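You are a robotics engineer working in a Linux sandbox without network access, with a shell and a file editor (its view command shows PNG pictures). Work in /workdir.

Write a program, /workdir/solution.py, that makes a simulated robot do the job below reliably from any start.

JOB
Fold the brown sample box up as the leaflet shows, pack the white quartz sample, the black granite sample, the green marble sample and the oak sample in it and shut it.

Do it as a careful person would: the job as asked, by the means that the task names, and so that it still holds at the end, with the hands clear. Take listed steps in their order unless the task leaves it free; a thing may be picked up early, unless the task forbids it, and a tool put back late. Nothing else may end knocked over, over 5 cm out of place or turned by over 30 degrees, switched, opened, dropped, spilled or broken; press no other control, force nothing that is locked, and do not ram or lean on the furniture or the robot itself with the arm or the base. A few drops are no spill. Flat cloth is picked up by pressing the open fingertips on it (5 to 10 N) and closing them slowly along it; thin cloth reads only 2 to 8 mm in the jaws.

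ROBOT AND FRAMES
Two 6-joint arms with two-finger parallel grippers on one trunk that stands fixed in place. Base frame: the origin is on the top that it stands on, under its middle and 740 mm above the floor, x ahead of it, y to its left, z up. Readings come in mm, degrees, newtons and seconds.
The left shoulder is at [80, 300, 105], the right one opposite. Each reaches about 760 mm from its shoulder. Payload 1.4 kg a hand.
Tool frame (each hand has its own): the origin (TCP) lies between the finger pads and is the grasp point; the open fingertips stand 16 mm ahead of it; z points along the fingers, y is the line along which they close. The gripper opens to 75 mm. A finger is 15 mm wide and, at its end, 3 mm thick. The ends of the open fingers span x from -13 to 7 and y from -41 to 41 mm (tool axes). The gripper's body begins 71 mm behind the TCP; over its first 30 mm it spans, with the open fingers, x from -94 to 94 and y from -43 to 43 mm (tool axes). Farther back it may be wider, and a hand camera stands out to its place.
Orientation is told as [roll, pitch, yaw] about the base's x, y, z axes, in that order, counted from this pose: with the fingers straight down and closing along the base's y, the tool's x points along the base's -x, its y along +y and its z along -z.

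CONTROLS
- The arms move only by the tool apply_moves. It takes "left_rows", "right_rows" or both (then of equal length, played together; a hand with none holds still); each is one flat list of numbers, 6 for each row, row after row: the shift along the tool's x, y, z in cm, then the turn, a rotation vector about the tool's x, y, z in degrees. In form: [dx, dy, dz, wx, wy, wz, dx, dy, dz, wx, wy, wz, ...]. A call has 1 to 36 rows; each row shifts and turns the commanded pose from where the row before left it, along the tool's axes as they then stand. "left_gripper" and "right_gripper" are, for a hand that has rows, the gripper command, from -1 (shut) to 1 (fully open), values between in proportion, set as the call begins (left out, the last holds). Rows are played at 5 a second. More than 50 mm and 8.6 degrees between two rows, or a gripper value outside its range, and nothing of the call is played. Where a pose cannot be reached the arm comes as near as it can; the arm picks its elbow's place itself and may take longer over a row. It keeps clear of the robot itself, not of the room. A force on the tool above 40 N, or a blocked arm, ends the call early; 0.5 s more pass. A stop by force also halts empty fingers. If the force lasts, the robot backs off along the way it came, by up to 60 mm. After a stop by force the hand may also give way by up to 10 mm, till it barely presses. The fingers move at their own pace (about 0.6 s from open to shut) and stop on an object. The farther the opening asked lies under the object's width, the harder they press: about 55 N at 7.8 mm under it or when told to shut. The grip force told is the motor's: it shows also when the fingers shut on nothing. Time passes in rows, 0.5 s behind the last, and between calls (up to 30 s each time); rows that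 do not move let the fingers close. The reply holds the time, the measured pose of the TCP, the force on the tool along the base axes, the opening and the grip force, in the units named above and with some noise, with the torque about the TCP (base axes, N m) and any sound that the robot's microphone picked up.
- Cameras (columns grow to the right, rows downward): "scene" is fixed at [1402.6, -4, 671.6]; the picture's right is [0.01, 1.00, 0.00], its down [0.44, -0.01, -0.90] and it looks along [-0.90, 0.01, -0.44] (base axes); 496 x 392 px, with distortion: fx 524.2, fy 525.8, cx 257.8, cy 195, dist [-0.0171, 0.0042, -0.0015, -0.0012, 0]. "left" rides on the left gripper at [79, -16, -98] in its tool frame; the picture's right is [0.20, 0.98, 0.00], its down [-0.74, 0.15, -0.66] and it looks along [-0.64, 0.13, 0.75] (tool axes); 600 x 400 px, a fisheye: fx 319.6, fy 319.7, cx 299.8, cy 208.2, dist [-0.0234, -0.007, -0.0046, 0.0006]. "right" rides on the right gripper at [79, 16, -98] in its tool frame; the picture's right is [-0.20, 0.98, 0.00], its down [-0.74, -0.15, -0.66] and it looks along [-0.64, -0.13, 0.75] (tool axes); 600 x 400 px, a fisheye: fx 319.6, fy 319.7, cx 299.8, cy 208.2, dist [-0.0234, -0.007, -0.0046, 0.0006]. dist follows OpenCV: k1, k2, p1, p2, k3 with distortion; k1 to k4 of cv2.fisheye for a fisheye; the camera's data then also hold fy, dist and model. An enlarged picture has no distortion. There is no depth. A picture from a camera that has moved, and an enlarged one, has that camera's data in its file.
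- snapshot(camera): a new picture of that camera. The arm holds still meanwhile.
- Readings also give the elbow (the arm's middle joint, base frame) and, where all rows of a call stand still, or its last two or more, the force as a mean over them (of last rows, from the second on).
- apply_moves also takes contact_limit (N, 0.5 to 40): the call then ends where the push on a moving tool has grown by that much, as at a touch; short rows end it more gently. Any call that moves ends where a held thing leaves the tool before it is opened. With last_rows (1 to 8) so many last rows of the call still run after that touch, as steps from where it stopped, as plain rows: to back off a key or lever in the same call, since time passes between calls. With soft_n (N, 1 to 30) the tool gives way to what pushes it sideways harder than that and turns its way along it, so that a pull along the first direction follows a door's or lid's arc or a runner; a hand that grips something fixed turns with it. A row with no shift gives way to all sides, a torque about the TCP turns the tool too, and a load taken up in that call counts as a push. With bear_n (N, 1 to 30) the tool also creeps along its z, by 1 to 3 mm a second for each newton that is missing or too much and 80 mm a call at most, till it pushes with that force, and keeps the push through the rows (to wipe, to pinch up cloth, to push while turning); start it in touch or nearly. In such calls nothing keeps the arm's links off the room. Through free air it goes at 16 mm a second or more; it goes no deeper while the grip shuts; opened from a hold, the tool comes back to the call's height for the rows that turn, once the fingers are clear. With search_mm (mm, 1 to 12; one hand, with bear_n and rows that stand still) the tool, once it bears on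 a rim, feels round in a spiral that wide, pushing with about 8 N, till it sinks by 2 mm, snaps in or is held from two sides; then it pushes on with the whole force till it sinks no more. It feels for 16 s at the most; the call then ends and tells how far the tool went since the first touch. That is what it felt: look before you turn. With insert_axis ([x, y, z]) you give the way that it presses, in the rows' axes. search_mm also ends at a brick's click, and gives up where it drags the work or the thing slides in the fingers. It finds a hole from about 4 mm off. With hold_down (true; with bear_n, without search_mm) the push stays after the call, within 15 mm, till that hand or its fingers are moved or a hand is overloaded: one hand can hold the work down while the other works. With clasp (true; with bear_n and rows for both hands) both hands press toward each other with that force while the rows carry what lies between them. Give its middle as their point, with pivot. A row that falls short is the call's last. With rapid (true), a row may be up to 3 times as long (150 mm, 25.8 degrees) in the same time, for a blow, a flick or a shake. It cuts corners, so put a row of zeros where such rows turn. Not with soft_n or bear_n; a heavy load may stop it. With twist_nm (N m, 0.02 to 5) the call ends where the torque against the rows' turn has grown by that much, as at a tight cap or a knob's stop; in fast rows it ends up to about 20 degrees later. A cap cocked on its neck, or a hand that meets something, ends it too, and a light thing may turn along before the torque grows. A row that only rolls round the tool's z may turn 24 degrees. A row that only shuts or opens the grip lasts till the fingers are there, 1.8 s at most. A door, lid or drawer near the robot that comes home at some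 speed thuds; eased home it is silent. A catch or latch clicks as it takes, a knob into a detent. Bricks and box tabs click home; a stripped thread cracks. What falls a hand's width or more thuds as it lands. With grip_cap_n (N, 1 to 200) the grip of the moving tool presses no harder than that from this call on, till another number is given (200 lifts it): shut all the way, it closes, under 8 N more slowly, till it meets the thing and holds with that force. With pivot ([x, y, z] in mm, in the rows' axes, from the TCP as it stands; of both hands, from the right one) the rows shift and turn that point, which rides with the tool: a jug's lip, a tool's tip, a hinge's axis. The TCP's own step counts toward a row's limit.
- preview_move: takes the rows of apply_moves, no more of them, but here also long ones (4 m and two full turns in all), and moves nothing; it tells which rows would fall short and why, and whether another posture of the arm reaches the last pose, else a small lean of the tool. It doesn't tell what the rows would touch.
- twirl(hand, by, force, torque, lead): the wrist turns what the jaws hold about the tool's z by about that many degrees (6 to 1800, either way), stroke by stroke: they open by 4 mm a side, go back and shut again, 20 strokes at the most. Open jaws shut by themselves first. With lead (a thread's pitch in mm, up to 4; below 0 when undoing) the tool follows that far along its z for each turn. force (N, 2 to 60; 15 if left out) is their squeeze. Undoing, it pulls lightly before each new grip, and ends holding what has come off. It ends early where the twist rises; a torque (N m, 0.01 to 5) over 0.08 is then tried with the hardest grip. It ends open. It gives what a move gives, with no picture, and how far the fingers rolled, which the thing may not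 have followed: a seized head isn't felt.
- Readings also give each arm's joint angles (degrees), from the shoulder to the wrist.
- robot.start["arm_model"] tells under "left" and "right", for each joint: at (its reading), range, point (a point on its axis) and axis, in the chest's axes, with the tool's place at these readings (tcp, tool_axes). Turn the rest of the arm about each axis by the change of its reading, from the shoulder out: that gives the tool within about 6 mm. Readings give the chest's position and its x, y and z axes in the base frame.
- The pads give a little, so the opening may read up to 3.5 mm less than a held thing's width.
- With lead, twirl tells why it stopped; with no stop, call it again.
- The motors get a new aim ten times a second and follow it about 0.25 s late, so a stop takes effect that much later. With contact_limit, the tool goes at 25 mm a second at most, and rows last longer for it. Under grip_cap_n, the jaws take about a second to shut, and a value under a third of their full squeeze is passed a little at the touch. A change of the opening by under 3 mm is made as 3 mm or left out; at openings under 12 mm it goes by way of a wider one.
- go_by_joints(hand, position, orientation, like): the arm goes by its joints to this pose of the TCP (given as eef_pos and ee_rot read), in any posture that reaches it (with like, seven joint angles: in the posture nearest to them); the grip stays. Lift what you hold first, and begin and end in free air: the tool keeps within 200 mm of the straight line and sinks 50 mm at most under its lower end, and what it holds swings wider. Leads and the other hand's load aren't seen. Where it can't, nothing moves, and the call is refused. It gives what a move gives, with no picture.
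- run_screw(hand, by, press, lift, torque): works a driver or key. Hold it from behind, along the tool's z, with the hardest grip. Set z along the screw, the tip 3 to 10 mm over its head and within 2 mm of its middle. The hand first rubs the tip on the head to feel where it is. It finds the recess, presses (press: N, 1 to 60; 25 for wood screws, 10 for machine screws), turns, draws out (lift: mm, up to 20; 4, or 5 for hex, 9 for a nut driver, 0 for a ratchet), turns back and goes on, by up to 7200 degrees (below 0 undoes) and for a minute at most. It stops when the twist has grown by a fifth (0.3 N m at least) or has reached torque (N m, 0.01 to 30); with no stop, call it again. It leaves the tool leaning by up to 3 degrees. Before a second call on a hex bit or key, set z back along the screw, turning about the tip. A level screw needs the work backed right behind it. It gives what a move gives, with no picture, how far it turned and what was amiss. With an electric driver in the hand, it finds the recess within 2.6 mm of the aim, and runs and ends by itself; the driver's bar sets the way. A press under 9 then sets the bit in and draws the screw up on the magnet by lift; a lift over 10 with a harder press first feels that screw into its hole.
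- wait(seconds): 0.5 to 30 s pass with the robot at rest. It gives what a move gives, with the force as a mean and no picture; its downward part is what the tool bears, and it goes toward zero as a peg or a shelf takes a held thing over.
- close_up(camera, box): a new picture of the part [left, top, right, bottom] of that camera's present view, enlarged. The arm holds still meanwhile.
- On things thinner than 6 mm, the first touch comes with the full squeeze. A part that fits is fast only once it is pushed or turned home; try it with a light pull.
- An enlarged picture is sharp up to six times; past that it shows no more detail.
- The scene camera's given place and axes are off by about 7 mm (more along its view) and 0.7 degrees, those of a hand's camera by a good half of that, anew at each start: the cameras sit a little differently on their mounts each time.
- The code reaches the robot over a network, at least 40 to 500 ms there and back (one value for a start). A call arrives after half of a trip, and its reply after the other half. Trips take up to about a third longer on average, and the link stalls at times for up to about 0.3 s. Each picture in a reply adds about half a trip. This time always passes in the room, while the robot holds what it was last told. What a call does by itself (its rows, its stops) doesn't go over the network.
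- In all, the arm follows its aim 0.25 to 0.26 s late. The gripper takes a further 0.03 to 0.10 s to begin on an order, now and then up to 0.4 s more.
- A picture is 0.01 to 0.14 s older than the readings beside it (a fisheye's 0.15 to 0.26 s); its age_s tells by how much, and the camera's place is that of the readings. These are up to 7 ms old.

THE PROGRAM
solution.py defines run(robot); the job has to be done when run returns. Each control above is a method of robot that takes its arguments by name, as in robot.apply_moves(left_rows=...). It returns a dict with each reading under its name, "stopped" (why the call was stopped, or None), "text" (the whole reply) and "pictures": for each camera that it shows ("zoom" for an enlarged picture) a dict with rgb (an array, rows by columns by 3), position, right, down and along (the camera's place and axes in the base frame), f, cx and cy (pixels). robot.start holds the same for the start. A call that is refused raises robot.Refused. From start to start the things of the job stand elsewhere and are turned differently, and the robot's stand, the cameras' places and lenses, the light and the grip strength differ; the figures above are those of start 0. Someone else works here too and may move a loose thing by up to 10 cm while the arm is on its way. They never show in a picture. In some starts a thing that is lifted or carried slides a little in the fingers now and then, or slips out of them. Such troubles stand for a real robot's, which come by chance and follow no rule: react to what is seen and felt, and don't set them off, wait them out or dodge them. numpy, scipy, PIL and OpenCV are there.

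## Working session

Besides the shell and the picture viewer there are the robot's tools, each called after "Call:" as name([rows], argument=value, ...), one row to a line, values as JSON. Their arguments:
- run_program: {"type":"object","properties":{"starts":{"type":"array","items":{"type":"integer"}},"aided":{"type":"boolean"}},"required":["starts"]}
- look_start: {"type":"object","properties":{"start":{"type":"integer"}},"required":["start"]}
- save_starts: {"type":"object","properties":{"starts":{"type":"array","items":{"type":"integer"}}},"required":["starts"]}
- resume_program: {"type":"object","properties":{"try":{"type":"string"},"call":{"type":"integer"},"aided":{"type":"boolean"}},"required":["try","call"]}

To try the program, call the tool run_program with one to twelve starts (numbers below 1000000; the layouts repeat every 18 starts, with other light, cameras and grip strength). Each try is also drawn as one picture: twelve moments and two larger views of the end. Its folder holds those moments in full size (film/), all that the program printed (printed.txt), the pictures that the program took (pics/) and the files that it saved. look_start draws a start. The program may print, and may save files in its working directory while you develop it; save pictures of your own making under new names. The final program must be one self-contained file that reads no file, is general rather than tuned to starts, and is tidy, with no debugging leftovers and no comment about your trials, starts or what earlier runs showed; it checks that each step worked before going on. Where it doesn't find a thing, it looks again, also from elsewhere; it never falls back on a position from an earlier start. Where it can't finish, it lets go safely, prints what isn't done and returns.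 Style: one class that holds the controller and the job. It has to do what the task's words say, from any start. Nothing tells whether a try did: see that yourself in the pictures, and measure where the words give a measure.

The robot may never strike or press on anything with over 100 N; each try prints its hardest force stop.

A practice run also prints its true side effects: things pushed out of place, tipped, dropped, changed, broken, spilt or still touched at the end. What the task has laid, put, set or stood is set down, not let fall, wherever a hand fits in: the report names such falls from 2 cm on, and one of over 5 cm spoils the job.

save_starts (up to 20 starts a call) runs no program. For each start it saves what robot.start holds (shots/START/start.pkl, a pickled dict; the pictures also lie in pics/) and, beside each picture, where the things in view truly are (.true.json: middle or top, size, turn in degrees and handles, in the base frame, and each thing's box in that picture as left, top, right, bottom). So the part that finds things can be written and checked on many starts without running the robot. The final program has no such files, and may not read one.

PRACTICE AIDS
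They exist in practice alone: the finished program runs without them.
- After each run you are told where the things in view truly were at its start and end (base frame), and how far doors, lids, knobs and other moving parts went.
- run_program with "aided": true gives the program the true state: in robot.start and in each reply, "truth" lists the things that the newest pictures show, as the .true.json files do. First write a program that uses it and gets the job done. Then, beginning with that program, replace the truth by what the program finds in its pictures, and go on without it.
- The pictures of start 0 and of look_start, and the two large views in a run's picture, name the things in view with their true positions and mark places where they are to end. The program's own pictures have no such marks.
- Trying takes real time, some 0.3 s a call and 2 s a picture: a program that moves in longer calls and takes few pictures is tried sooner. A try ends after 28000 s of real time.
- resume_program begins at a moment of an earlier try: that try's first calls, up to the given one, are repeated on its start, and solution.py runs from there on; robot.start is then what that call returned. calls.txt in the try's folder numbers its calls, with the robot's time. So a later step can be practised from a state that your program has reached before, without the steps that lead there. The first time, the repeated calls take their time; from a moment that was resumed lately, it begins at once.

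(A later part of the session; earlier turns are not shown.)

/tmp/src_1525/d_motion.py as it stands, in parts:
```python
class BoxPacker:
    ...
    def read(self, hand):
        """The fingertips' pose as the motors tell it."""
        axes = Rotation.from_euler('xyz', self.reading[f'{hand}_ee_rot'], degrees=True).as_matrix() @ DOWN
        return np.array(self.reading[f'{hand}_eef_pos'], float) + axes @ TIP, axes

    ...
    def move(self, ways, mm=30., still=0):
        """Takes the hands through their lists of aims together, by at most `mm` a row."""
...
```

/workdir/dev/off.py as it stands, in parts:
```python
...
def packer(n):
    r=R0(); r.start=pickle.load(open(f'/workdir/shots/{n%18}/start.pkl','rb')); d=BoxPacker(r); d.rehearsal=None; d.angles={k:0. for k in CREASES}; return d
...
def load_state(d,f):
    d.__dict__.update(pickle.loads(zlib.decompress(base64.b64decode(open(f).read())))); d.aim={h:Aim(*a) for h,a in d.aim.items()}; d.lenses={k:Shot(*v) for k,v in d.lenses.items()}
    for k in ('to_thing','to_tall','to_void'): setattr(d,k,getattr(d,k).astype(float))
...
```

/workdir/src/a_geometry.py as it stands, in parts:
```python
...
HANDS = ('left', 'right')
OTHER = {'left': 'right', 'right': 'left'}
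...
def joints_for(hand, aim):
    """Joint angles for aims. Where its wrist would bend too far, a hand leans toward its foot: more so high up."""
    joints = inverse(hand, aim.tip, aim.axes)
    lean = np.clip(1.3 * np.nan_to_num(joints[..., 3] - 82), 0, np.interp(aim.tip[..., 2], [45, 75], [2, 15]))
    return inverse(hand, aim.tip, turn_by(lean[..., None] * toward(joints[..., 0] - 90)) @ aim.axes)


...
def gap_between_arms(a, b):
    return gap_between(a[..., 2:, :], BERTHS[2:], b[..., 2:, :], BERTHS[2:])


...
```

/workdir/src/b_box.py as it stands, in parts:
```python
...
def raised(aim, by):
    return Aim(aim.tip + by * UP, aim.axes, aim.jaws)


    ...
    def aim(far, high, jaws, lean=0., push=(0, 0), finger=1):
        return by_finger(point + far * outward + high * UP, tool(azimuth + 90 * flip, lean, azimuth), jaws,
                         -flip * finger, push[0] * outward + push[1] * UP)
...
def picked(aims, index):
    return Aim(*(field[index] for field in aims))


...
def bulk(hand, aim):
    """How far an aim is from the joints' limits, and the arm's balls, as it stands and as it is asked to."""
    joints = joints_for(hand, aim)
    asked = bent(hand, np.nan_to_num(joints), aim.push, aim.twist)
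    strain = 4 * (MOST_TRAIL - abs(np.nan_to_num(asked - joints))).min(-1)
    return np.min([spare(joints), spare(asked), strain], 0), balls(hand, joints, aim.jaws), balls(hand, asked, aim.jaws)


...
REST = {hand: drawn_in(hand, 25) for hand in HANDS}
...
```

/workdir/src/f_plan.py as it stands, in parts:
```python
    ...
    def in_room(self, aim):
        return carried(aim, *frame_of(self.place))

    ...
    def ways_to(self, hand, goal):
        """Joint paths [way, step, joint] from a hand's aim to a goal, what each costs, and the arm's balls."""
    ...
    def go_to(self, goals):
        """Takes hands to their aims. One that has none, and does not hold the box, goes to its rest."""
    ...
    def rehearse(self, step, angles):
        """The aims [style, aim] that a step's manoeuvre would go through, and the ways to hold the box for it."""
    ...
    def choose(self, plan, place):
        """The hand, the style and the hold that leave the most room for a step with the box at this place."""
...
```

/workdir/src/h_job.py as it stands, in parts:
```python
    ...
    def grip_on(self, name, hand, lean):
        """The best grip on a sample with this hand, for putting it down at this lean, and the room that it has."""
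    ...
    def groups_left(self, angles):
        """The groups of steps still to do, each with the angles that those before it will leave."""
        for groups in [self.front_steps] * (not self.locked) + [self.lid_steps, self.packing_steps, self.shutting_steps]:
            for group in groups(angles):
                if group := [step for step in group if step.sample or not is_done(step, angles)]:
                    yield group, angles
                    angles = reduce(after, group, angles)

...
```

```bash
cd /workdir; cat > /tmp/c1.py <<'E'
import sys; sys.path.insert(0,'/workdir/dev')
from off import *
d=packer(94); load_state(d,'/workdir/runs/110_start94/state_366.txt'); d.tries=Counter(); d.known_rooms={}
d.jaws=lambda h:d.aim[h].jaws
d.play=lambda poses:None
g=next(d.groups_left(d.angles))[0]; print([s.words for s in g])
plan=d.rehearse(g[0],d.angles); c=d.choose(plan,d.place); print(c.room,c.hand,c.style,d.place)
d.worker=c.hand; helper=OTHER[c.hand]
hold=[picked(c.hold,i) for i in range(len(c.hold.tip))]
d.go_to({helper:d.in_room(hold[0])}); d.move({helper:[d.in_room(a) for a in hold[1:]]}); d.holding=d.aim[helper]; d.angles={**d.angles,**plan.step.held}
goal=d.in_room(picked(c.aims,0)); print(goal.tip, d.aim[helper].tip, joints_for(c.hand,goal), joints_for(c.hand,d.aim[c.hand]))
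paths,costs,mid=d.ways_to(c.hand,goal); print(costs)
other=np.array(bulk(helper,d.aim[helper])[1:])[:,None]
gaps=np.array([gap_between_arms(way,other) for way in mid]).min(1)
print(gaps.round())
E
OMP_NUM_THREADS=1 python3 /tmp/c1.py
cat > /tmp/c2.py <<'E'
import sys; sys.path.insert(0,'/workdir/dev')
from off import *
d=packer(99); load_state(d,'/workdir/runs/110_start99/state_499.txt'); d.tries=Counter(); d.known_rooms={}
d.jaws=lambda h:d.aim[h].jaws
d.play=lambda poses:None
g=next(d.groups_left(d.angles))[0]; print([s.words for s in g], d.samples, d.things.get('green marble sample'))
plan=d.rehearse(g[0],d.angles); c=d.choose(plan,d.place); print(c.room,c.hand,c.style,d.place)
d.worker=c.hand; name='green marble'
t=d.things['green marble sample']
for pl in (d.samples[name].copy(), np.array([*t['centre'][:2],t['yaw']])):
    d.samples[name]=pl; d.aim={h:REST[h] for h in HANDS}
    r,grip=d.grip_on(name,c.hand,c.style[1]); print(r,grip.tip,joints_for(c.hand,grip))
    d.aim[c.hand]=raised(grip,80)._replace(jaws=0.); d.carrying=name,grip
    goal=d.in_room(picked(c.aims,0)); print(joints_for(c.hand,d.aim[c.hand]),joints_for(c.hand,goal))
    try: d.go_to({c.hand:goal}); print('ok')
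    except RuntimeError as e: print(e)
E
OMP_NUM_THREADS=1 python3 /tmp/c2.py; grep -n "^REST\|^def drawn_in\|^FAIR\|^LEAST\|ENOUGH.*=\|^def bulk" -A3 src/b_box.py | head -60
```

```text
['set the left wing']
9.847188650837154 left (180, 0) [ 382.6 -162.5   29.8]
[183.7 -40.1  75. ] [361.7 -45.5   2. ] [-76.3  22.1  85.8  72.1   0.   74. ] [ 25.  -15.8  89.5  81.9   0.    0. ]
[ 2.6  4.2  5.   6.  82.5 45.4 33.1 18.6  5.3 75.2  3.7  6.8  6.7 14.3 99.3  2.6  4.2  5.   6.  82.5]
[[343. 346. 341. 324. 307. 290. 273. 257. 240. 224. 208. 193. 179. 162. 147. 129. 113.  99.  82.  62.  43.  27.  16.   9.  -2.  -5.  -6.   1.  -1.   4.  15.]
 [343. 343. 347. 352. 337. 320. 303. 286. 268. 252. 235. 219. 205. 187. 168. 150. 133. 119.  98.  80.  66.  55.  46.  39.  25.   7.  -6. -13. -10.  -2.  15.]
 [343. 343. 345. 350. 358. 348. 331. 314. 297. 280. 262. 245. 228. 212. 196. 182. 166. 151. 130. 106.  86.  72.  65.  57.  36.  19.   9.   7.  -4.  -3.  15.]
 [343. 343. 346. 351. 357. 368. 360. 346. 331. 316. 300. 284. 268. 252. 237. 223. 210. 198. 174. 149. 128. 110.  96.  87.  72.  65.  58.  22.  -1.  -4.  15.]
 [343. 344. 347. 353. 361. 371. 376. 374. 366. 356. 346. 334. 321. 308. 294. 279. 265. 250. 229. 204. 181. 163. 142. 119. 102.  83.  69.  38.   4.  -5.  15.]
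 [343. 343. 344. 345. 346. 348. 351. 353. 356. 359. 363. 365. 363. 361. 354. 326. 287. 248. 210. 173. 136.  96.  57.  22.   4. -30. -36. -25.  -5.   7.  15.]
 [343. 344. 343. 343. 343. 344. 345. 346. 348. 351. 353. 357. 360. 364. 361. 324. 283. 243. 204. 166. 125.  87.  58.  41.   8.  -3.  -7.  -1. -14.  -4.  15.]
 [343. 344. 347. 346. 344. 343. 343. 343. 343. 344. 346. 348. 351. 354. 355. 325. 285. 245. 207. 170. 132. 101.  68.  50.  32.  41.  15.   0.   5.  -5.  15.]
 [343. 344. 349. 356. 356. 352. 349. 347. 345. 343. 343. 343. 344. 345. 347. 335. 297. 261. 228. 196. 160. 128.  92.  72.  62.  69.  61.  53.  11.  -5.  15.]
 [343. 344. 350. 359. 371. 376. 370. 364. 359. 354. 351. 348. 345. 344. 343. 354. 319. 287. 257. 233. 202. 171. 140. 121. 114. 100.  84.  67.  19.  -5.  15.]
 [343. 343. 319. 295. 272. 250. 226. 206. 189. 177. 171. 171. 163. 150. 143. 139. 139. 130. 112.  94.  77.  61.  45.  31.  19.  10.   3.   0.   2.   6.  15.]
 [343. 344. 350. 327. 305. 281. 258. 238. 222. 210. 204. 201. 188. 180. 175. 174. 174. 162. 145. 129. 114.  96.  77.  59.  42.  27.  13.   3.  -3.  -4.  15.]
 [343. 344. 347. 353. 334. 312. 291. 273. 258. 247. 240. 228. 217. 211. 210. 215. 214. 197. 177. 157. 139. 122. 106.  93.  77.  57.  38.  21.   5.  -5.  15.]
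 [343. 344. 349. 356. 364. 347. 329. 313. 299. 290. 282. 272. 265. 261. 262. 266. 265. 245. 223. 200. 177. 155. 134. 115.  97.  82.  72.  53.  11.  -5.  15.]
 [343. 344. 350. 359. 371. 372. 364. 356. 346. 336. 328. 321. 317. 316. 318. 323. 321. 299. 276. 253. 229. 204. 179. 154. 130. 106.  84.  67.  19.  -5.  15.]
 [343. 346. 341. 324. 307. 290. 273. 257. 240. 224. 208. 193. 179. 162. 147. 129. 113.  99.  82.  62.  43.  27.  16.   9.  -2.  -5.  -6.   1.  -1.   4.  15.]
 [343. 343. 347. 352. 337. 320. 303. 286. 268. 252. 235. 219. 205. 187. 168. 150. 133. 119.  98.  80.  66.  55.  46.  39.  25.   7.  -6. -13. -10.  -2.  15.]
 [343. 343. 345. 350. 358. 348. 331. 314. 297. 280. 262. 245. 228. 212. 196. 182. 166. 151. 130. 106.  86.  72.  65.  57.  36.  19.   9.   7.  -4.  -3.  15.]
 [343. 343. 346. 351. 357. 368. 360. 346. 331. 316. 300. 284. 268. 252. 237. 223. 210. 198. 174. 149. 128. 110.  96.  87.  72.  65.  58.  22.  -1.  -4.  15.]
 [343. 344. 347. 353. 361. 371. 376. 374. 366. 356. 346. 334. 321. 308. 294. 279. 265. 250. 229. 204. 181. 163. 142. 119. 102.  83.  69.  38.   4.  -5.  15.]]
['pack the green marble sample'] {'green marble': array([502.3,  10.1,  39. ]), 'oak': array([514.3, 136.1,  30. ])} {'name': 'green marble sample', 'centre': [496.0, 20.0, 14.0], 'size': [45.0, 45.0, 20.0], 'yaw': -140.0, 'tilt': 0, 'foot_top_z': [4.0, 24.0]}
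29.0 left (180, 12) [ 236.6  189.3 -171.4]
13.69132794683243 [502.3  10.1  10. ] [-31.9  47.3  61.6  48.3  -7.6  17.5]
[-31.9  49.9  38.6  68.7  -7.6  17.5] [-21.4 -14.4 120.9  63.1   6.  -29.5]
ok
19.481272745855605 [496.  20.  10.] [-31.4  44.3  66.9  45.9  -7.4  17.1]
[-31.4  45.2  47.   64.9  -7.4  17.1] [-21.4 -14.4 120.9  63.1   6.  -29.5]
ok
191:def bulk(hand, aim):
192-    """How far an aim is from the joints' limits, and the arm's balls, as it stands and as it is asked to."""
193-    joints = joints_for(hand, aim)
194-    asked = bent(hand, np.nan_to_num(joints), aim.push, aim.twist)
--
233:def drawn_in(hand, outward):
234-    """A hand held high and near its foot, swung outward by this angle."""
235-    azimuth = SIDE[hand] * outward
236-    return Aim(FOOT[hand] * [1, 1, 0] + 235 * toward(azimuth) + 235 * UP, tool(azimuth, 24, azimuth + 180), 75.)
--
239:REST = {hand: drawn_in(hand, 25) for hand in HANDS}
240-
241-# ------------------------------------------------------------------------------------ the samples
242-
--
249:LEAST, FAIR, ENOUGH, AMPLE = 3., 9., 14., 40.                 # room to make do with, to stay for, to plan with, of no more use
250-BERTH = 28.                                                   # what the sliding box should keep between itself and other things
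251-REGRIP = 10.                                                  # what a new grip on the box costs, in strides of PLACES
252-CELL = 10.
```

```bash
cd /workdir; for s in 94 101 105 106; do echo == $s; awk '/DO fold the (left|right) side up/{p=1} /STEP|DO move/{p=0} p' runs/110_start$s/log.txt | grep -v "track\|measure" | cut -c1-130; done | head -150
```

```text
== 94
[29 80s] DO fold the left side up  right (-1, 0) room 28 hold 25,0,2 z-62,0,-79 up-44,-44
[36 99s]    -136,-2,66 e0,-2,1 F-0,0,-1 op0 g41 H-1,-0,-13 | | box -4,4,-0
[37 101s]    -134,0,1 e2,0,6 F-0,-1,-7 op0 g41 H-1,-0,-13 | | box -4,4,-0
[38 103s]    -124,1,1 e0,1,-0 F7,-0,-2 op0 g41 H-4,-0,-13 | | box -4,4,-0
[39 106s]    -60,10,36 e58,10,9 F0,0,1 op0 g41 H-5,0,-13 | | box -4,4,-0
[40 107s]    -135,-1,34 e2,-1,1 F-0,0,-1 op0 g41 H-1,-0,-13 | | box -4,4,-0
[41 109s]    -134,-0,1 e2,-0,5 F-0,-1,-5 op0 g41 H-1,-0,-13 | | box -4,4,-0
[42 111s]    -125,1,1 e-0,1,1 F7,-0,-3 op0 g41 H-4,0,-13 | | box -4,4,-0
[43 114s]    -119,1,22 e-1,1,-3 F8,-0,3 op0 g41 H-5,-0,-13 | LS=27 | box -4,4,-0
[44 116s]    -111,1,33 e-8,1,-2 F7,-1,1 op0 g40 H-4,-0,-13 | LS=43 | box -4,4,-0
[45 119s]    -109,-4,17 e-62,-4,-9 F12,-2,-5 op0 g40 H-4,-0,-14 | LS=20 | box 7,3,2
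[47 130s]    -110,-1,79 e-4,-1,-1 F0,0,1 op0 g41 H-2,-0,-14 | | box 7,3,2
[53 144s] inspect at 278,-54,41 err 6,-0,-0 s0.45/183 r0.47/297 LS 20/19
[53 144s] DO fold the left side up  right (-1, 0) room 31 hold 25,0,2 z-62,0,-79 up-0,-62
[60 171s]    -135,-0,67 e1,-0,2 F-0,-0,-2 op0 g42 H-0,-0,-12 | | box -4,4,0
[61 173s]    -135,-0,1 e1,-0,6 F0,-1,-6 op0 g42 H-0,-0,-12 | | box -4,4,0
[62 176s]    -125,1,3 e-1,1,2 F7,-1,-4 op0 g42 H-4,0,-12 | | box -4,4,0
[63 178s]    -100,1,30 e18,1,3 F6,0,-0 op0 g42 H-5,0,-12 | LS=65 | box -4,4,0
[64 180s]    -84,1,37 e19,1,0 F3,1,3 op0 g42 H-4,0,-12 | LS=84 | box -4,4,0
[65 184s]    -50,1,28 e-3,1,2 F5,-1,-5 op0 g42 H-2,0,-12 | LS=136 LFE=-3 LBE=-3 | box -4,4,0
[67 194s]    -107,-5,81 e-1,-5,0 F-0,1,1 op0 g42 H-0,-0,-12 | LS=80 | box -4,4,0
[72 207s] inspect at 278,-53,41 err 6,-0,-0 s0.55/212 r0.50/299 LS 80/80
[72 207s] DO fold the right side up  left (-1, 45) room 21 hold -25,40,2 z44,-0,-90 up0,-44
[79 226s]    136,45,65 e-1,0,-0 F0,0,0 op0 g46 H1,-0,-13 | | box -4,4,0
[80 228s]    137,45,1 e1,-0,6 F0,-0,-2 op0 g46 H1,-0,-13 | | box -4,4,0
[81 230s]    122,44,1 e-2,-1,0 F-6,0,-2 op0 g45 H4,-0,-13 | | box -4,4,0
[82 233s]    117,45,22 e-1,-0,-4 F-8,0,3 op0 g46 H5,-0,-13 | RS=25 | box -4,4,0
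[83 235s]    109,45,35 e6,-0,-1 F-7,-0,1 op0 g46 H4,-0,-13 | RS=44 | box -4,4,0
[84 238s]    46,45,31 e-1,0,5 F-4,0,-5 op0 g46 H3,-0,-13 | RS=136 RFE=-2 RBE=-2 | box -4,4,0
[86 249s]    105,47,76 e-1,2,-4 F0,-0,2 op0 g46 H0,-0,-13 | RS=80 | box -4,4,0
[91 262s] inspect at 278,-53,41 err 6,-0,-0 s0.56/242 l0.46/265 RS 80/80
== 101
[29 81s] DO fold the right side up  left (-1, 45) room 19 hold -25,40,2 z31,31,-90 up-31,-31
[36 98s]    135,44,65 e-1,-1,0 F0,-0,-0 op0 g43 H2,0,-16 | | box -1,-1,-1
[37 100s]    135,44,-0 e-2,-1,5 F0,0,-2 op0 g44 H2,0,-16 | | box -1,-1,-1
[38 102s]    122,44,0 e-2,-1,0 F-6,0,-2 op0 g44 H6,0,-16 | | box -1,-1,-1
[39 105s]    119,45,19 e1,-0,-6 F-8,-0,4 op0 g44 H7,0,-16 | RS=14 | box -1,-1,-1
[40 107s]    72,46,34 e-31,1,-1 F0,-0,1 op0 g44 H6,0,-15 | RS=4 | box -1,-1,-1
[41 109s]    29,45,24 e-18,0,-2 F-0,0,-1 op0 g44 H4,0,-15 | | box -1,-1,-1
[43 120s]    104,47,78 e-3,2,-1 F0,-0,1 op0 g44 H2,0,-15 | | box -1,0,-1
[48 132s] inspect at 174,-106,32 err 2,1,1 s0.60/296 l0.41/242 RS 4/4
[48 132s] DO fold the right side up  left (-1, 45) room 20 hold -25,40,2 z31,31,-90 up-31,-31
[55 152s]    135,47,64 e-2,2,-1 F0,0,1 op0 g34 H1,0,-14 | | box -1,1,-1
[56 154s]    135,46,-1 e-2,1,4 F0,-0,-2 op0 g34 H1,0,-14 | | box -1,1,-1
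[57 156s]    121,46,-1 e-3,1,0 F-6,-0,-2 op0 g34 H5,0,-14 | | box -1,1,-1
[58 159s]    116,46,20 e-2,1,-4 F-8,-0,3 op0 g34 H6,0,-15 | RS=30 | box -1,1,-1
[59 161s]    105,46,35 e1,1,0 F-6,-0,-0 op0 g34 H5,0,-14 | RS=51 | box -1,1,-1
[60 164s]    46,47,29 e-1,2,4 F-4,-0,-5 op0 g34 H3,0,-14 | RS=136 RFE=-2 | box -1,1,-1
[62 174s]    105,46,75 e-2,1,-4 F0,-0,2 op0 g34 H1,0,-14 | RS=80 | box -1,1,-1
[67 186s] inspect at 175,-103,32 err 1,1,1 s0.61/276 l0.43/241 RS 82/80
[79 217s] DO fold the left side up  right (1, 45) room 26 hold 25,40,2 z-44,-44,-79 up-44,-44
[86 234s]    -132,44,65 e4,-1,-0 F-0,0,0 op0 g34 H-3,-1,-15 | | box -2,-1,-0
[87 236s]    -133,45,1 e4,-0,6 F-0,1,-6 op0 g34 H-3,-1,-15 | | box -2,-1,-0
[88 238s]    -123,46,2 e1,1,0 F7,-0,-2 op0 g34 H-6,-1,-15 | | box -2,-1,-0
[89 241s]    -59,32,35 e59,-13,9 F-0,0,1 op0 g34 H-7,-1,-15 | | box -2,-1,-0
[90 242s]    -134,47,31 e2,2,-2 F-0,-1,2 op0 g34 H-2,-1,-15 | | box -2,-1,-0
[91 244s]    -133,46,1 e4,1,5 F-0,0,-5 op0 g34 H-2,-1,-15 | | box -2,-1,-0
[92 246s]    -123,47,1 e1,2,1 F7,-0,-3 op0 g34 H-6,-1,-15 | | box -2,-1,-0
[93 248s]    -118,46,22 e0,1,-3 F8,-1,4 op0 g34 H-7,-1,-15 | LS=26 | box -2,-2,-0
[94 250s]    -110,46,34 e-7,1,-2 F7,0,1 op0 g34 H-6,-1,-15 | LS=44 | box -2,-2,-0
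[95 253s]    -116,49,17 e-69,4,-8 F13,2,-5 op0 g33 H-5,-2,-16 | LS=21 | box -0,-1,-1
[97 263s]    -104,45,79 e2,-0,-1 F-0,-0,1 op0 g34 H-4,-2,-16 | | box -0,-1,-1
[102 273s] inspect at 280,-41,68 err 1,1,0 s0.60/355 r0.53/289 LS 18/19
[102 273s] DO fold the left side up  right (1, 45) room 26 hold 25,40,2 z-44,-44,-79 up-44,-44
[109 291s]    -134,44,66 e3,-1,1 F-0,0,-1 op0 g35 H-2,-1,-15 | | box -2,-1,-0
[110 292s]    -133,43,1 e3,-2,6 F-0,1,-6 op0 g35 H-2,-1,-15 | | box -2,-1,-0
[111 294s]    -125,45,2 e-0,-0,1 F7,0,-3 op0 g35 H-6,-1,-14 | | box -2,-1,-0
[112 297s]    -98,44,31 e20,-1,4 F5,-1,-1 op0 g35 H-6,-1,-14 | LS=67 | box -2,-1,-0
[113 299s]    -81,42,37 e22,-3,0 F3,-1,3 op0 g35 H-5,-1,-14 | LS=86 | box -2,-1,-0
[114 302s]    -49,44,29 e-2,-1,3 F5,0,-5 op0 g35 H-4,-1,-14 | LS=137 LFE=-4 LBE=-4 | box -2,-1,-0
[116 312s]    -104,46,80 e3,1,-1 F-0,-0,1 op0 g35 H-2,-1,-14 | LS=81 LFE=-1 LBE=-1 | box -2,-1,-0
[121 322s] inspect at 281,-43,68 err 1,1,0 s0.61/361 r0.57/295 LS 80/81
== 105
[29 79s] DO fold the right side up  left (-1, -45) room 26 hold -25,-40,2 z44,-0,-90 up0,-44
[36 93s]    135,-46,66 e-1,-1,1 F0,0,-0 op0 g37 H1,-0,-13 | | box -0,-4,-0
[37 95s]    135,-46,1 e-1,-1,6 F0,0,-2 op0 g37 H1,-0,-13 | | box -0,-4,-0
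[38 97s]    120,-46,2 e-5,-1,1 F-6,-0,-2 op0 g36 H5,-0,-13 | | box -0,-4,-0
[39 100s]    75,-45,27 e-43,-0,1 F-0,0,1 op0 g37 H5,-0,-13 | | box 0,-3,-0
[40 101s]    136,-46,33 e-1,-1,-0 F0,0,0 op0 g37 H1,-0,-13 | | box 0,-3,-0
[41 102s]    135,-47,2 e-1,-2,5 F0,0,-2 op0 g37 H1,-0,-13 | | box 0,-3,-0
[42 104s]    120,-47,2 e-4,-2,2 F-6,0,-3 op0 g37 H5,-0,-13 | | box 0,-3,-0
[43 107s]    115,-46,24 e-3,-1,-2 F-7,-0,2 op0 g37 H5,-0,-13 | RS=27 | box 0,-3,-0
[44 109s]    107,-46,35 e3,-1,-0 F-7,-0,0 op0 g37 H4,-0,-13 | RS=45 | box 0,-3,-0
[45 112s]    46,-45,31 e-1,-0,5 F-4,-0,-4 op0 g37 H3,-0,-13 | RS=135 | box -0,-4,-0
[47 122s]    107,-47,82 e0,-2,2 F-0,0,-1 op0 g36 H1,-0,-13 | RS=80 | box -0,-4,-0
[52 135s] inspect at 193,-72,35 err -2,3,0 s0.52/258 l0.48/251 RS 80/80
[64 165s] DO fold the left side up  right (1, 45) room 24 hold 25,40,2 z-44,-44,-79 up-44,-44
[71 182s]    -135,46,66 e2,1,1 F-0,-0,-1 op0 g38 H-1,-0,-13 | | box -2,-3,0
[72 183s]    -134,46,0 e2,1,5 F0,1,-6 op0 g39 H-1,-0,-13 | | box -2,-3,0
[73 185s]    -124,46,1 e1,1,1 F7,-0,-2 op0 g38 H-5,-0,-13 | | box -2,-3,0
[74 188s]    -55,38,37 e63,-7,12 F0,0,0 op0 g39 H-6,-1,-13 | LS=2 | box -1,-4,0
[75 189s]    -135,46,32 e2,1,-0 F-0,-0,0 op0 g38 H-1,-0,-13 | | box -2,-3,0
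[76 191s]    -134,45,0 e2,0,5 F-0,1,-5 op0 g39 H-1,-0,-13 | | box -2,-3,0
[77 193s]    -124,46,1 e0,1,1 F7,-0,-2 op0 g39 H-5,-1,-13 | | box -1,-4,0
[78 195s]    -116,45,25 e1,0,-1 F8,-0,2 op0 g39 H-6,-0,-13 | LS=32 | box -1,-4,0
[79 197s]    -107,46,36 e-4,1,1 F7,0,-1 op0 g39 H-5,-0,-13 | LS=50 | box -1,-4,0
[80 200s]    -118,47,18 e-71,2,-7 F12,2,-7 op0 g38 H-4,-0,-13 | LS=24 | box -1,-4,0
[82 210s]    -106,46,80 e1,1,0 F-0,-0,-0 op0 g38 H-2,-1,-14 | | box 0,-4,-1
[87 220s] inspect at 302,-101,49 err -1,3,0 s0.54/297 r0.48/300 LS 23/23
[87 220s] DO fold the left side up  right (1, 45) room 24 hold 25,40,2 z-44,-44,-79 up-44,-44
[94 236s]    -136,45,66 e1,-0,1 F-0,0,-1 op0 g37 H-2,-1,-14 | | box -2,-3,-0
[95 237s]    -133,44,1 e3,-1,6 F-0,1,-6 op0 g37 H-2,-1,-14 | | box -2,-3,-0
[96 239s]    -126,45,1 e-1,-0,0 F7,-0,-3 op0 g37 H-6,-1,-14 | | box -2,-3,-0
[97 242s]    -85,45,31 e33,-0,5 F4,-1,0 op0 g37 H-6,-1,-14 | LS=85 | box -2,-3,-0
[98 244s]    -79,43,38 e24,-2,2 F3,-1,2 op0 g37 H-5,-1,-14 | LS=89 | box -2,-3,-0
[99 246s]    -45,43,31 e2,-2,5 F5,1,-7 op0 g36 H-4,-1,-14 | LS=138 LFE=-6 LBE=-6 | box -2,-3,-0
[101 257s]    -106,46,80 e0,1,-0 F-0,-0,1 op0 g37 H-2,-1,-14 | LS=82 LFE=-1 LBE=-1 | box -2,-3,-0
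[106 266s] inspect at 302,-102,49 err -1,2,0 s0.58/290 r0.54/296 LS 81/82
== 106
[29 82s] DO fold the right side up  left (-1, 45) room 12 hold -25,40,2 z31,31,-90 up-31,-31
[36 103s]    135,45,67 e-1,-0,2 F0,0,-1 op0 g46 H3,1,-16 | | box 14,-5,-0
[37 105s]    136,44,4 e-0,-1,9 F0,-0,-4 op0 g46 H3,1,-16 | | box 14,-5,-0
[38 107s]    120,42,4 e-4,-3,0 F-6,0,-2 op0 g45 H6,1,-15 | | box 14,-5,-0
[39 110s]    79,45,28 e-38,0,-1 F-1,0,1 op0 g46 H6,1,-14 | | box 14,-5,-0
[40 112s]    134,47,34 e-3,2,-2 F0,-0,1 op0 g46 H2,1,-15 | | box 14,-5,-0
[41 114s]    135,44,4 e-2,-1,5 F1,-0,-2 op0 g46 H2,1,-15 | | box 14,-5,-0
[42 116s]    121,43,4 e-3,-2,4 F-6,-0,-4 op0 g45 H6,1,-15 | | box 16,-4,-0
[43 119s]    118,43,22 e-0,-2,-3 F-8,0,2 op0 g46 H6,1,-15 | RS=23 | box 16,-4,-0
[44 121s]    111,43,33 e7,-2,-2 F-7,0,1 op0 g45 H5,1,-14 | RS=40 | box 16,-4,-0
[45 124s]    52,44,28 e5,-1,2 F-5,-0,-4 op0 g45 H5,1,-15 | RS=135 | box 16,-4,-0
[47 135s]    106,47,80 e-1,2,-0 F0,-0,0 op0 g46 H2,1,-15 | RS=80 | box 16,-4,-0
[52 150s] inspect at 195,-124,29 err -15,-3,1 s0.57/212 l0.44/297 RS 81/80
[64 188s] DO fold the left side up  right (-1, 0) room 24 hold 25,0,2 z-44,0,-90 up-0,-44
[71 212s]    -134,-1,65 e2,-1,0 F-0,0,-0 op0 g46 H-0,-1,-12 | | box 11,-11,-0
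[72 214s]    -134,-1,1 e3,-1,6 F0,-1,-7 op0 g46 H-0,-1,-12 | | box 11,-11,-0
[73 216s]    -124,-3,2 e1,-3,1 F7,1,-2 op0 g46 H-4,-1,-11 | | box 11,-11,-0
[74 219s]    -117,-3,24 e0,-3,-2 F8,1,4 op0 g46 H-5,-1,-11 | LS=27 | box 11,-11,-0
[75 221s]    -54,4,46 e50,4,10 F-1,0,2 op0 g46 H-4,-1,-11 | LS=9 | box 11,-11,-0
[76 224s]    -20,4,32 e27,4,5 F-0,0,1 op0 g46 H-2,-1,-11 | | box 11,-11,-0
[78 235s]    -105,-1,80 e1,-1,-1 F-0,0,1 op0 g45 H-0,-1,-12 | | box 11,-11,-0
[83 249s] inspect at 235,-38,59 err -15,-3,0 s0.53/198 r0.48/265 LS 10/10
[83 249s] DO fold the left side up  right (-1, 0) room 24 hold 25,0,2 z-44,0,-90 up-0,-44
[90 273s]    -134,-1,66 e3,-1,1 F-0,0,-0 op0 g46 H-0,-1,-12 | | box 10,-11,-0
[91 275s]    -132,-1,2 e4,-1,7 F0,-1,-7 op0 g46 H-0,-1,-12 | | box 10,-11,-0
[92 277s]    -126,-3,2 e-1,-3,1 F7,1,-2 op0 g46 H-4,-1,-12 | | box 10,-11,-0
[93 280s]    -113,-3,28 e5,-3,1 F7,1,1 op0 g46 H-5,-1,-12 | LS=43 | box 10,-11,-0
[94 282s]    -93,-2,40 e10,-2,3 F5,0,-1 op0 g46 H-4,-1,-12 | LS=72 | box 10,-11,-0
[95 285s]    -46,-2,32 e1,-2,4 F5,-0,-6 op0 g46 H-2,-1,-12 | LS=138 LFE=-6 LBE=-6 | box 10,-11,-0
[97 296s]    -105,-1,81 e1,-1,-1 F-0,0,1 op0 g46 H-0,-1,-12 | LS=82 LFE=-1 LBE=-1 | box 10,-11,-0
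[102 310s] inspect at 235,-38,59 err -14,-3,0 s0.52/173 r0.51/274 LS 82/82
```

```bash
cd /workdir; echo == 105; awk '/DO lock the front/{p=1} /STEP|DO move/{p=0} p' runs/110_start105/log.txt | grep -v "track\|measure" | cut -c1-130 | head -62; echo == 99;  awk -F'[][ ]' '$2>=212 && $2<=262' runs/110_start99/log.txt | cut -c1-190 | grep -v "measure"
```

```text
== 105
[253 634s] DO lock the front wall  right (1,) room 30 hold 0,25,2 z-0,-62,-79 up-44,44
[260 655s]    -11,-160,110 e1,1,0 F-0,-0,-0 op52 H-0,-2,-15 | | box -2,-3,-0
[261 656s]    -10,-160,76 e2,1,2 F-0,-0,-1 op52 H-0,-2,-15 | | box -2,-3,-0
[262 658s]    -10,-136,74 e2,-0,-0 F-0,-0,0 op52 H-0,-2,-15 | WT=52 | box -2,-3,-0
[263 660s]    -10,-109,78 e2,3,-2 F-0,0,1 op52 H-0,-2,-15 | FW=60 WT=61 | box -2,-3,-0
[264 661s]    -10,-87,77 e2,2,-1 F-0,1,0 op52 H-0,-2,-14 | FW=67 WT=72 IW=2 | box -2,-3,-0
[265 662s]    -10,-66,68 e2,1,1 F-0,1,-2 op52 H-0,-2,-14 | FW=75 WT=80 LFE=92 RFE=94 | box -2,-3,-0
[266 664s]    -10,-68,52 e2,-7,-2 F-0,1,-2 op52 H-0,-2,-15 | FW=55 WT=76 LFE=88 RFE=90 | box -2,-3,-0
[267 665s]    -10,-74,44 e2,-13,0 F-0,2,-5 op52 H-0,-2,-15 | WT=74 | box -2,-3,-0
[268 666s]    -10,-84,35 e2,-21,0 F-0,3,-5 op52 H-0,-1,-15 | FW=40 | box -2,-3,-0
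[269 667s]    -10,-89,30 e2,-25,0 F-0,5,-7 op47 H-0,-2,-15 | FW=34 WT=81 | box -2,-3,-0
[270 669s]    -10,-95,27 e2,-29,1 F-0,5,-8 op38 g3 H-0,-2,-15 | FW=28 WT=89 | box -2,-3,-0
[271 670s]    -10,-101,27 e2,-34,5 F-0,7,-6 op24 g3 H-0,-2,-15 | WT=97 | box -2,-3,-0
[273 673s]    -11,-101,28 e1,-27,6 F-0,6,-7 op12 g46 H-0,-2,-15 | FW=50 WT=61 IW=-0 | box -1,-2,-0
[274 674s]    -13,-76,19 e-1,-9,4 F0,2,-5 op25 g4 H-0,-2,-15 | FW=74 WT=41 | box -1,-2,-0
[275 676s]    -13,-76,19 e-1,-9,-3 F0,2,-2 op25 g3 H-0,-2,-15 | | box -1,-2,-0
[276 677s]    -11,-74,23 e1,-1,1 F-0,0,-5 op12 H-0,-2,-15 | FW=85 WT=22 LS=80 | box -1,-2,-0
[277 679s]    -11,-75,20 e1,-8,10 F0,2,-9 op24 H-0,-2,-15 | FW=76 WT=34 | box -1,-2,-0
[278 680s]    -11,-75,20 e1,-8,-2 F-0,2,-3 op24 H-0,-2,-15 | | box -1,-2,-0
[279 681s]    -10,-77,23 e2,-4,1 F-0,1,-4 op11 g6 H-0,-2,-15 | FW=82 WT=27 IW=-4 | box -1,-2,-0
[280 682s]    -10,-74,19 e2,-7,9 F-0,1,-9 op24 H-0,-2,-15 | FW=76 WT=38 IW=-1 | box -1,-2,-0
[281 684s]    -10,-75,19 e2,-7,-3 F-0,1,-2 op24 H-0,-2,-15 | | box -1,-2,-0
[283 686s]    -10,-76,22 e2,-3,-0 F-0,1,-4 op11 H0,-2,-15 | FW=72 WT=35 | box -2,6,-0
[284 687s]    -9,-81,14 e3,-14,4 F-0,3,-5 op24 H-0,-2,-15 | FW=57 WT=48 | box -2,6,-0
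[286 690s]    -8,-81,18 e4,-10,10 F-0,2,-7 op17 H0,-2,-15 | FW=64 WT=41 | box -3,6,-0
[287 691s]    -8,-79,20 e4,-6,12 F-0,1,-8 op13 g6 H0,-2,-15 | FW=69 WT=36 | box -2,6,-0
[288 692s]    -9,-78,20 e3,-6,0 F-0,1,0 op16 H0,-2,-15 | WT=40 | box -2,6,-0
[289 694s]    -8,-69,24 e4,4,4 F-1,-1,-2 op2 g50 H-0,-2,-15 | FW=89 WT=7 IW=-4 | box -2,5,-0
[290 695s]    -8,-69,24 e4,4,4 F-1,-1,-2 op3 g11 H-0,-2,-15 | | box -2,5,-0
[291 697s]    -8,-69,23 e4,4,13 F-0,-1,-10 op3 g10 H-0,-2,-15 | | box -2,5,-0
[292 699s]    -8,-77,20 e4,-5,12 F-0,1,-9 op16 H-0,-2,-15 | FW=70 WT=27 | box -2,5,-0
[293 700s]    -9,-77,21 e3,-6,1 F-0,1,-0 op16 H-0,-2,-15 | IW=-1 | box -2,5,-0
[294 701s]    -9,-69,25 e3,4,5 F-0,-1,-4 op2 g50 H-0,-2,-15 | FW=89 WT=7 | box -2,5,1
[295 703s]    -9,-70,25 e3,3,5 F-0,-1,-4 op3 g13 H-0,-2,-15 | | box -2,5,1
[296 705s]    -8,-70,23 e4,3,13 F-0,-0,-10 op3 g13 H-0,-2,-15 | | box -2,5,1
[297 706s]    -8,-76,20 e4,-5,12 F-0,1,-9 op16 H-0,-2,-15 | FW=71 WT=27 | box -2,5,1
[298 707s]    -9,-76,22 e3,-5,2 F-0,1,-1 op16 H-0,-2,-15 | | box -2,5,1
[299 709s]    -8,-70,24 e4,3,4 F-0,-1,-3 op2 g50 H-0,-2,-14 | FW=89 WT=8 IW=-4 | box -2,5,1
[300 710s]    -8,-70,24 e4,4,4 F-0,-1,-3 op3 g10 H-0,-2,-14 | | box -2,5,1
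[301 712s]    -8,-70,23 e4,4,13 F-0,-0,-10 op3 g11 H-0,-2,-14 | | box -2,5,1
[302 714s]    -8,-77,21 e4,-6,13 F-0,1,-9 op16 H-0,-2,-14 | FW=71 WT=27 IW=-2 | box -2,5,1
[303 715s]    -8,-76,21 e4,-5,1 F-1,1,-1 op16 H-0,-2,-14 | | box -2,5,1
[304 716s]    -7,-71,25 e5,3,5 F-0,-0,-4 op2 g50 H-0,-2,-14 | FW=90 WT=6 | box -0,4,1
[305 718s]    -7,-71,25 e5,3,5 F-0,-0,-4 op2 g18 H-0,-2,-14 | | box -0,4,1
[306 720s]    -7,-71,23 e5,3,13 F-0,-0,-10 op2 g17 H-0,-2,-14 | | box -0,4,1
[307 721s]    -7,-76,21 e5,-5,13 F-0,1,-9 op16 H-0,-2,-14 | FW=74 WT=24 | box -0,4,1
[308 722s]    -7,-76,22 e5,-5,2 F-1,1,-1 op16 H-0,-2,-14 | | box -0,4,1
[309 724s]    -7,-71,24 e5,2,4 F-1,-0,-3 op2 g50 H-0,-1,-14 | FW=90 WT=6 | box -1,3,1
[310 725s]    -7,-71,24 e5,2,4 F-1,-0,-3 op3 g11 H-0,-1,-14 | | box -1,3,1
[311 727s]    -7,-71,23 e5,2,13 F-0,-0,-9 op3 g11 H-0,-1,-14 | | box -1,3,1
[312 729s]    -7,-76,21 e5,-4,13 F-0,1,-10 op16 H-0,-1,-14 | FW=75 WT=23 | box -1,3,1
[313 730s]    -8,-75,22 e4,-4,2 F-0,1,-2 op16 H-0,-1,-14 | | box -1,3,1
[314 731s]    -8,-71,24 e4,2,4 F-1,-0,-3 op2 g50 H-0,-1,-14 | FW=90 WT=6 | box -1,3,1
[315 732s]    -8,-71,24 e4,2,4 F-1,-0,-3 op3 g13 H-0,-1,-14 | | box -1,3,1
[316 735s]    -8,-71,23 e4,2,13 F-0,-0,-10 op3 g13 H-0,-1,-14 | | box -1,3,1
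[317 736s]    -7,-76,21 e5,-5,13 F-0,1,-9 op16 H-0,-1,-14 | FW=74 WT=23 | box -1,3,1
[318 737s]    -8,-76,22 e4,-4,2 F-1,1,-1 op16 H-0,-1,-14 | | box -1,3,1
[319 738s]    -8,-71,24 e4,2,4 F-1,-0,-3 op2 g50 H-0,-1,-14 | FW=90 WT=7 LFE=90 | box -1,3,1
[320 740s]    -8,-71,24 e4,2,4 F-1,-0,-3 op3 g11 H-0,-1,-14 | | box -1,3,1
[321 742s]    -7,-71,23 e5,3,13 F-0,-0,-10 op3 g10 H-0,-1,-14 | | box -1,3,1
[322 744s]    -7,-76,21 e5,-5,13 F-0,1,-10 op16 H-0,-1,-14 | FW=74 WT=24 LFE=88 | box -1,3,1
[323 744s]    -7,-77,19 e5,-11,11 F-0,2,-8 op26 H-0,-1,-14 | FW=67 WT=28 | box -1,3,1
== 99
[212 574s] track at 228,-216,23 err 2,-6,-2 s0.53/237 l0.52/217
[212 574s] inspect at 228,-216,23 err 2,-6,-2 s0.51/238 l0.56/217 FW 48/46 WT 42/43 LS 77/77 RS 81/81
[212 574s] STEP lock the front wall 1 cpu 118
[212 574s] goal 380,-160,30 25 2s
[212 574s] DO move the box 380,-160,30 right (0, -1, 25) room 33 
[215 591s] track at 228,-216,23 err 2,-6,-2 s0.51/238 r0.52/147
[216 594s]    84,-16,74 e-1,-1,2 F0,0,-2 op32  | | box 1,7,2
[217 596s]    84,-14,25 e-1,1,3 F0,0,-2 op32  | | box 1,7,2
[218 598s]    76,-13,23 e-1,2,1 F0,0,-1 op2 g57  | RS=90 | box -0,7,2
[219 602s]    238,0,24 e-2,-0,2 F0,0,-1 op2 g57  | | box 162,12,11
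[220 603s]    248,2,26 e0,0,4 F0,0,-1 op32  | RS=81 | box 162,12,11
[221 604s]    250,-0,74 e1,-2,2 F0,0,-1 op32  | | box 162,12,11
[224 608s] track at 376,-152,32 err 3,-12,-2 s0.56/304 r0.56/330
[224 608s] inspect at 376,-152,32 err 3,-12,-2 s0.55/305 r0.57/329
[224 608s] DO lock the front wall  right (1,) room 24 hold 0,25,2 z-0,-62,-79 up-44,44
[227 617s] track at 376,-152,32 err 3,-12,-2 s0.56/305 l0.51/210
[228 622s] BLOCK before [-55.8  28.3  79.9  38.1  -1.5  45. ] err [ 0.2  0.4  0.  -0.  -0.2 -0. ] after [  0.1   5.5  12.4 -18.4   0.3   0.5] force [-0.4, 0.5, 1.0] of 10
[228 622s]   row 8 [ 0.1  2.6  2.5  4.6 -1.3 -1.2] 60
[228 622s]   row 9 [ 0.1  3.6  3.2  7.  -1.6 -1.6] 84
[228 622s]   row 10 [ 0.1  4.7  3.9  9.5 -2.  -1.9] 107
[235 633s] track at 372,-151,31 err 2,-13,-2 s0.58/303 r0.50/246
[235 633s] inspect at 372,-151,31 err 2,-13,-2 s0.56/304 r0.50/248 FW 48/46 WT 31/43 IW 12/0
[235 633s] STEP lock the front wall 1 cpu 139
[235 633s] DO lock the front wall  right (1,) room 26 hold 0,25,2 z-0,-62,-79 up-44,44
[238 649s] track at 372,-151,31 err 2,-13,-2 s0.57/304 l0.52/213 WT 32/43 IW 12/0
[241 657s] track at 372,-152,31 err 2,-12,-2 r0.57/157 WT 31/43 IW 12/0
[242 659s]    -12,-162,110 e-0,-1,0 F0,0,-0 op52 H-0,0,-13 | | box 4,12,2
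[243 661s]    -13,-162,76 e-1,-1,-0 F-0,0,0 op52 H-0,0,-13 | | box 4,12,2
[244 662s]    -12,-138,75 e-0,-2,-2 F0,0,1 op52 H-0,0,-13 | WT=48 | box 4,12,2
[245 664s]    -12,-110,79 e-0,1,-1 F-0,1,0 op52 H0,-1,-13 | FW=62 WT=55 | box 4,12,2
[246 666s]    -12,-88,77 e-0,1,-1 F0,1,-0 op52 H-0,-1,-13 | FW=73 WT=63 | box 4,12,2
[247 667s]    -12,-67,66 e0,0,-1 F0,1,-1 op52 H-0,-1,-13 | FW=88 WT=67 IW=5 LS=80 LFE=104 RFE=99 | box 4,12,2
[248 668s]    -12,-62,54 e0,-2,0 F0,-0,-4 op52 H-0,0,-13 | FW=90 WT=79 IW=8 LS=86 LFE=111 RS=87 RFE=105 | box 4,12,2
[249 670s]    -12,-62,46 e0,-1,2 F0,-0,-6 op52 H-0,0,-13 | WT=88 LS=92 RS=91 | box 4,12,2
[250 671s]    -12,-63,45 e-0,0,10 F0,-1,-10 op52 H-0,0,-13 | | box 4,12,2
[251 672s]    -12,-60,44 e0,3,14 F0,-2,-14 op46 H-0,-0,-13 | IW=12 | box 4,12,2
[252 674s] BLOCK before [-55.9  33.4  93.6  20.1  -1.2  45. ] err [ 0.1  4.6  3.4  8.7 -1.9 -1.5] after [-0.  -0.3  0.  -1.7  0.2  0.1] force [-1.0, 0.6, 0.0] of 1
[252 674s]   row 1 [ 0.1  5.   3.4 10.3 -2.1 -1.5] 108
[262 688s] track at 352,-126,30 err 3,-12,-2 s0.20/187 r0.13/66 s0.24/108 WT 34/48 IW 15/1
[262 688s] inspect at 352,-126,30 err 3,-12,-2 s0.57/290 r0.56/202 FW 53/51 WT 31/48 IW 18/1
[262 688s] STEP lock the front wall 1 cpu 157
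[262 688s] DO lock the front wall  right (1,) room 19 hold 0,25,2 z-0,-62,-79 up-44,44
```

```bash
cd /workdir; cat > /tmp/c3.py <<'E'
import glob,re,sys
for f in sorted(glob.glob('/workdir/runs/1[01][0-9]_start*/log.txt')):
    L=open(f).read().split('\n'); st={}
    on=False; out=[]
    for l in L:
        for k,v in re.findall(r' (FW|WT|IW|LFE|RFE)=(-?\d+)',l): st[k]=int(v)
        if 'DO lock' in l: on=True; out=[]; n=0; continue
        if on and re.match(r'\[\d+ \d+s\]    ',l):
            n+=1
            if 2<=n<=9:
                y,z=l.split()[2].split(',')[1:]
                out.append(f"{st.get('FW')}/{st.get('WT',0)+st.get('IW',0)}"+(f"@{y},{z}" if n in(6,7) else ''))
            if n==6: ears=(st.get('LFE'),st.get('RFE'))
            if n==9: print(f.split('/')[-2],' '.join(out),ears,l.split('| box')[-1]); on=False
E
python3 /tmp/c3.py; grep -n "def on_strip" -A8 src/b_box.py; grep -n "def across" -A14 src/b_box.py
```

```text
103_start0 47/43 47/43 60/53 69/65 80/76@-72,68 88/85@-63,57 91/89 91/94 (96, 96)  3,1,0
103_start0 51/74 54/74 71/82 79/91 85/95@-60,54 90/98@-56,47 90/100 90/101 (105, 106)  3,1,0
103_start10 44/41 46/41 68/47 80/55 92/65@-68,69 92/82@-64,58 92/96 92/96 (103, 103)  -2,-2,1
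103_start2 42/43 42/45 66/49 77/58 90/65@-68,69 90/82@-64,57 90/93 90/97 (104, 101)  7,-5,-1
104_start1 47/44 47/47 62/54 75/59 89/67@-68,68 91/85@-63,55 91/98 91/98 (103, 100)  -8,-0,0
104_start5 45/38 45/41 57/59 65/72 77/83@-68,65 84/95@-61,52 84/101 84/101 (99, 100)  2,1,0
104_start5 50/59 50/59 69/73 81/82 87/92@-61,52 87/99@-61,45 87/99 87/103 (110, 110)  2,0,0
104_start5 51/60 51/60 70/70 83/81 86/95@-63,52 86/103@-63,44 86/103 86/106 (106, 106)  3,-0,0
104_start6 47/43 47/45 60/57 69/70 80/77@-69,68 87/88@-61,55 87/98 87/98 (97, 97)  -0,-8,1
104_start6 89/181 89/181 89/181 89/181 89/181@-68,48 89/181@-63,49 89/181 89/181 (90, 90)  -0,-7,1
104_start6 89/179 89/179 89/179 89/179 89/179@-67,49 89/179@-61,50 89/179 89/179 (90, 90)  -7,-5,-0
104_start6 89/181 89/181 89/181 89/181 89/181@-71,47 89/181@-65,28 89/181 89/181 (90, 90)  -5,-5,1
104_start8 48/41 48/48 66/52 76/62 90/68@-65,69 90/85@-61,55 90/97 90/99 (103, 102)  1,-1,0
105_start5 None/0 None/42 57/62 65/75 78/83@-68,66 85/94@-62,52 85/100 85/100 (99, 99)  3,1,0
105_start5 52/59 52/59 69/69 80/82 86/96@-63,51 86/102@-61,44 86/102 86/106 (106, 106)  2,1,0
106_start75 44/46 44/46 60/58 73/63 86/72@-68,68 86/92@-64,53 89/101 89/107 (99, 99)  2,-2,0
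106_start77 48/34 48/38 65/50 72/66 85/73@-70,66 90/87@-63,53 90/99 90/99 (99, 98)  -1,-3,1
106_start84 40/47 40/47 63/54 74/63 84/73@-69,69 87/93@-63,53 87/102 87/102 (93, 97)  -4,-1,1
106_start85 46/46 46/49 65/53 74/62 87/70@-67,70 87/87@-62,56 87/100 87/105 (99, 98)  4,-2,-0
107_start100 48/43 48/46 64/51 74/60 87/70@-69,68 89/86@-64,56 89/99 89/105 (99, 98)  -3,-4,-0
107_start100 52/109 61/109 74/106 86/106 89/103@-72,50 89/103@-73,50 89/103 89/103 (122, 134)  -3,-4,1
107_start100 52/97 59/97 64/103 71/103 84/103@-63,49 87/103@-61,47 87/103 92/106 (115, 115)  -3,-3,0
107_start100 51/98 58/98 62/104 71/104 83/104@-62,49 86/104@-60,46 86/104 90/104 (114, 116)  -3,-3,-0
107_start90 43/47 46/47 64/53 74/64 86/72@-68,66 91/87@-62,52 91/95 91/101 (99, 100)  -3,-5,1
107_start90 89/180 89/180 89/180 89/180 89/180@-71,15 89/180@-66,6 89/180 89/180 (90, 90)  -4,-3,0
107_start92 47/39 47/42 68/48 79/54 91/64@-68,69 91/83@-64,57 91/95 91/107 (100, 100)  6,-2,-1
107_start97 37/51 37/51 59/59 66/73 79/81@-70,67 86/90@-63,56 88/100 88/103 (95, 95)  -2,-3,0
107_start99 46/44 46/47 61/56 73/64 86/71@-69,69 86/91@-65,54 88/101 88/106 (98, 97)  -2,6,1
109_start100 None/0 None/45 63/51 75/58 87/70@-69,69 89/87@-64,55 89/98 89/104 (99, 98)  -3,-4,-0
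110_start101 46/44 46/47 60/55 68/68 82/77@-67,67 82/93@-63,54 84/104 84/107 (97, 97)  -3,-2,-0
110_start104 49/41 49/41 77/58 88/68 88/85@-64,54 91/99@-64,43 91/106 91/115 (104, 102)  1,7,-2
110_start105 45/47 45/52 60/61 67/74 75/82@-66,68 55/78@-68,52 55/76 40/76 (92, 94)  -2,-3,-0
110_start105 29/42 29/51 41/58 58/61 67/71@-89,78 80/75@-69,69 84/91 84/103 (88, 90)  -1,-3,0
110_start106 45/41 45/41 67/49 78/57 89/67@-71,69 89/83@-67,59 89/96 89/122 (96, 100)  -14,3,-0
110_start107 49/41 49/45 68/51 80/57 91/67@-69,67 91/90@-66,52 91/104 91/115 (101, 99)  1,-5,-0
110_start94 48/42 48/44 62/54 75/60 89/69@-68,65 89/87@-64,53 89/98 89/102 (100, 100)  -7,0,-0
110_start96 50/39 50/44 62/52 72/63 82/73@-65,70 84/88@-61,57 84/102 84/105 (95, 95)  -10,-5,1
110_start99 46/43 46/48 62/55 73/63 88/72@-67,66 90/87@-62,54 90/96 90/96 (104, 99)  4,12,2
110_start99 51/49 51/49 75/61 88/70 91/86@-63,55 91/98@-62,46 91/100 91/102 (110, 104)  3,11,2
83:def on_strip(wall, bend, along):
84-    """How far out and how high a point on the outside of the inner wall is, from the front wall's crease."""
85-    parts = np.array([(WALL, wall), (TOP_CREASE - INNER_CREASE, wall + min(bend, 90)), (along, wall + bend), (CARD / 2, wall + bend - 90)])
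86-    c, s = cos_sin(parts[:, 1])
87-    return parts[:, 0] @ c, parts[:, 0] @ s + CARD / 2
88-
89-
90-def on_lid(back, lid):
91-    """For these angles of the back wall and the lid: the middle of the lid's crease, and the ways along and into it."""
128:def across(point, outward, flip):
129-    """Makes aims for jaws that close across a crease, by the place of one finger's pad (1: the outer finger)."""
130-    azimuth = azimuth_of(outward)
131-
132-    def aim(far, high, jaws, lean=0., push=(0, 0), finger=1):
133-        return by_finger(point + far * outward + high * UP, tool(azimuth + 90 * flip, lean, azimuth), jaws,
134-                         -flip * finger, push[0] * outward + push[1] * UP)
135-    return aim
136-
137-
138-def swept(at, angle, lean, along, lift):
139-    """The aim of shut fingers on the edge of a side at this angle, that push along the side and lift it."""
140-    c, s = cos_sin(angle)
141-    return at((WALL - 3) * c + 1.5 * s + 3, WALL * s * (1 - .2 * s ** 2), 0, lean, (-along * c - lift * s, lift * c - along * s))
142-
```

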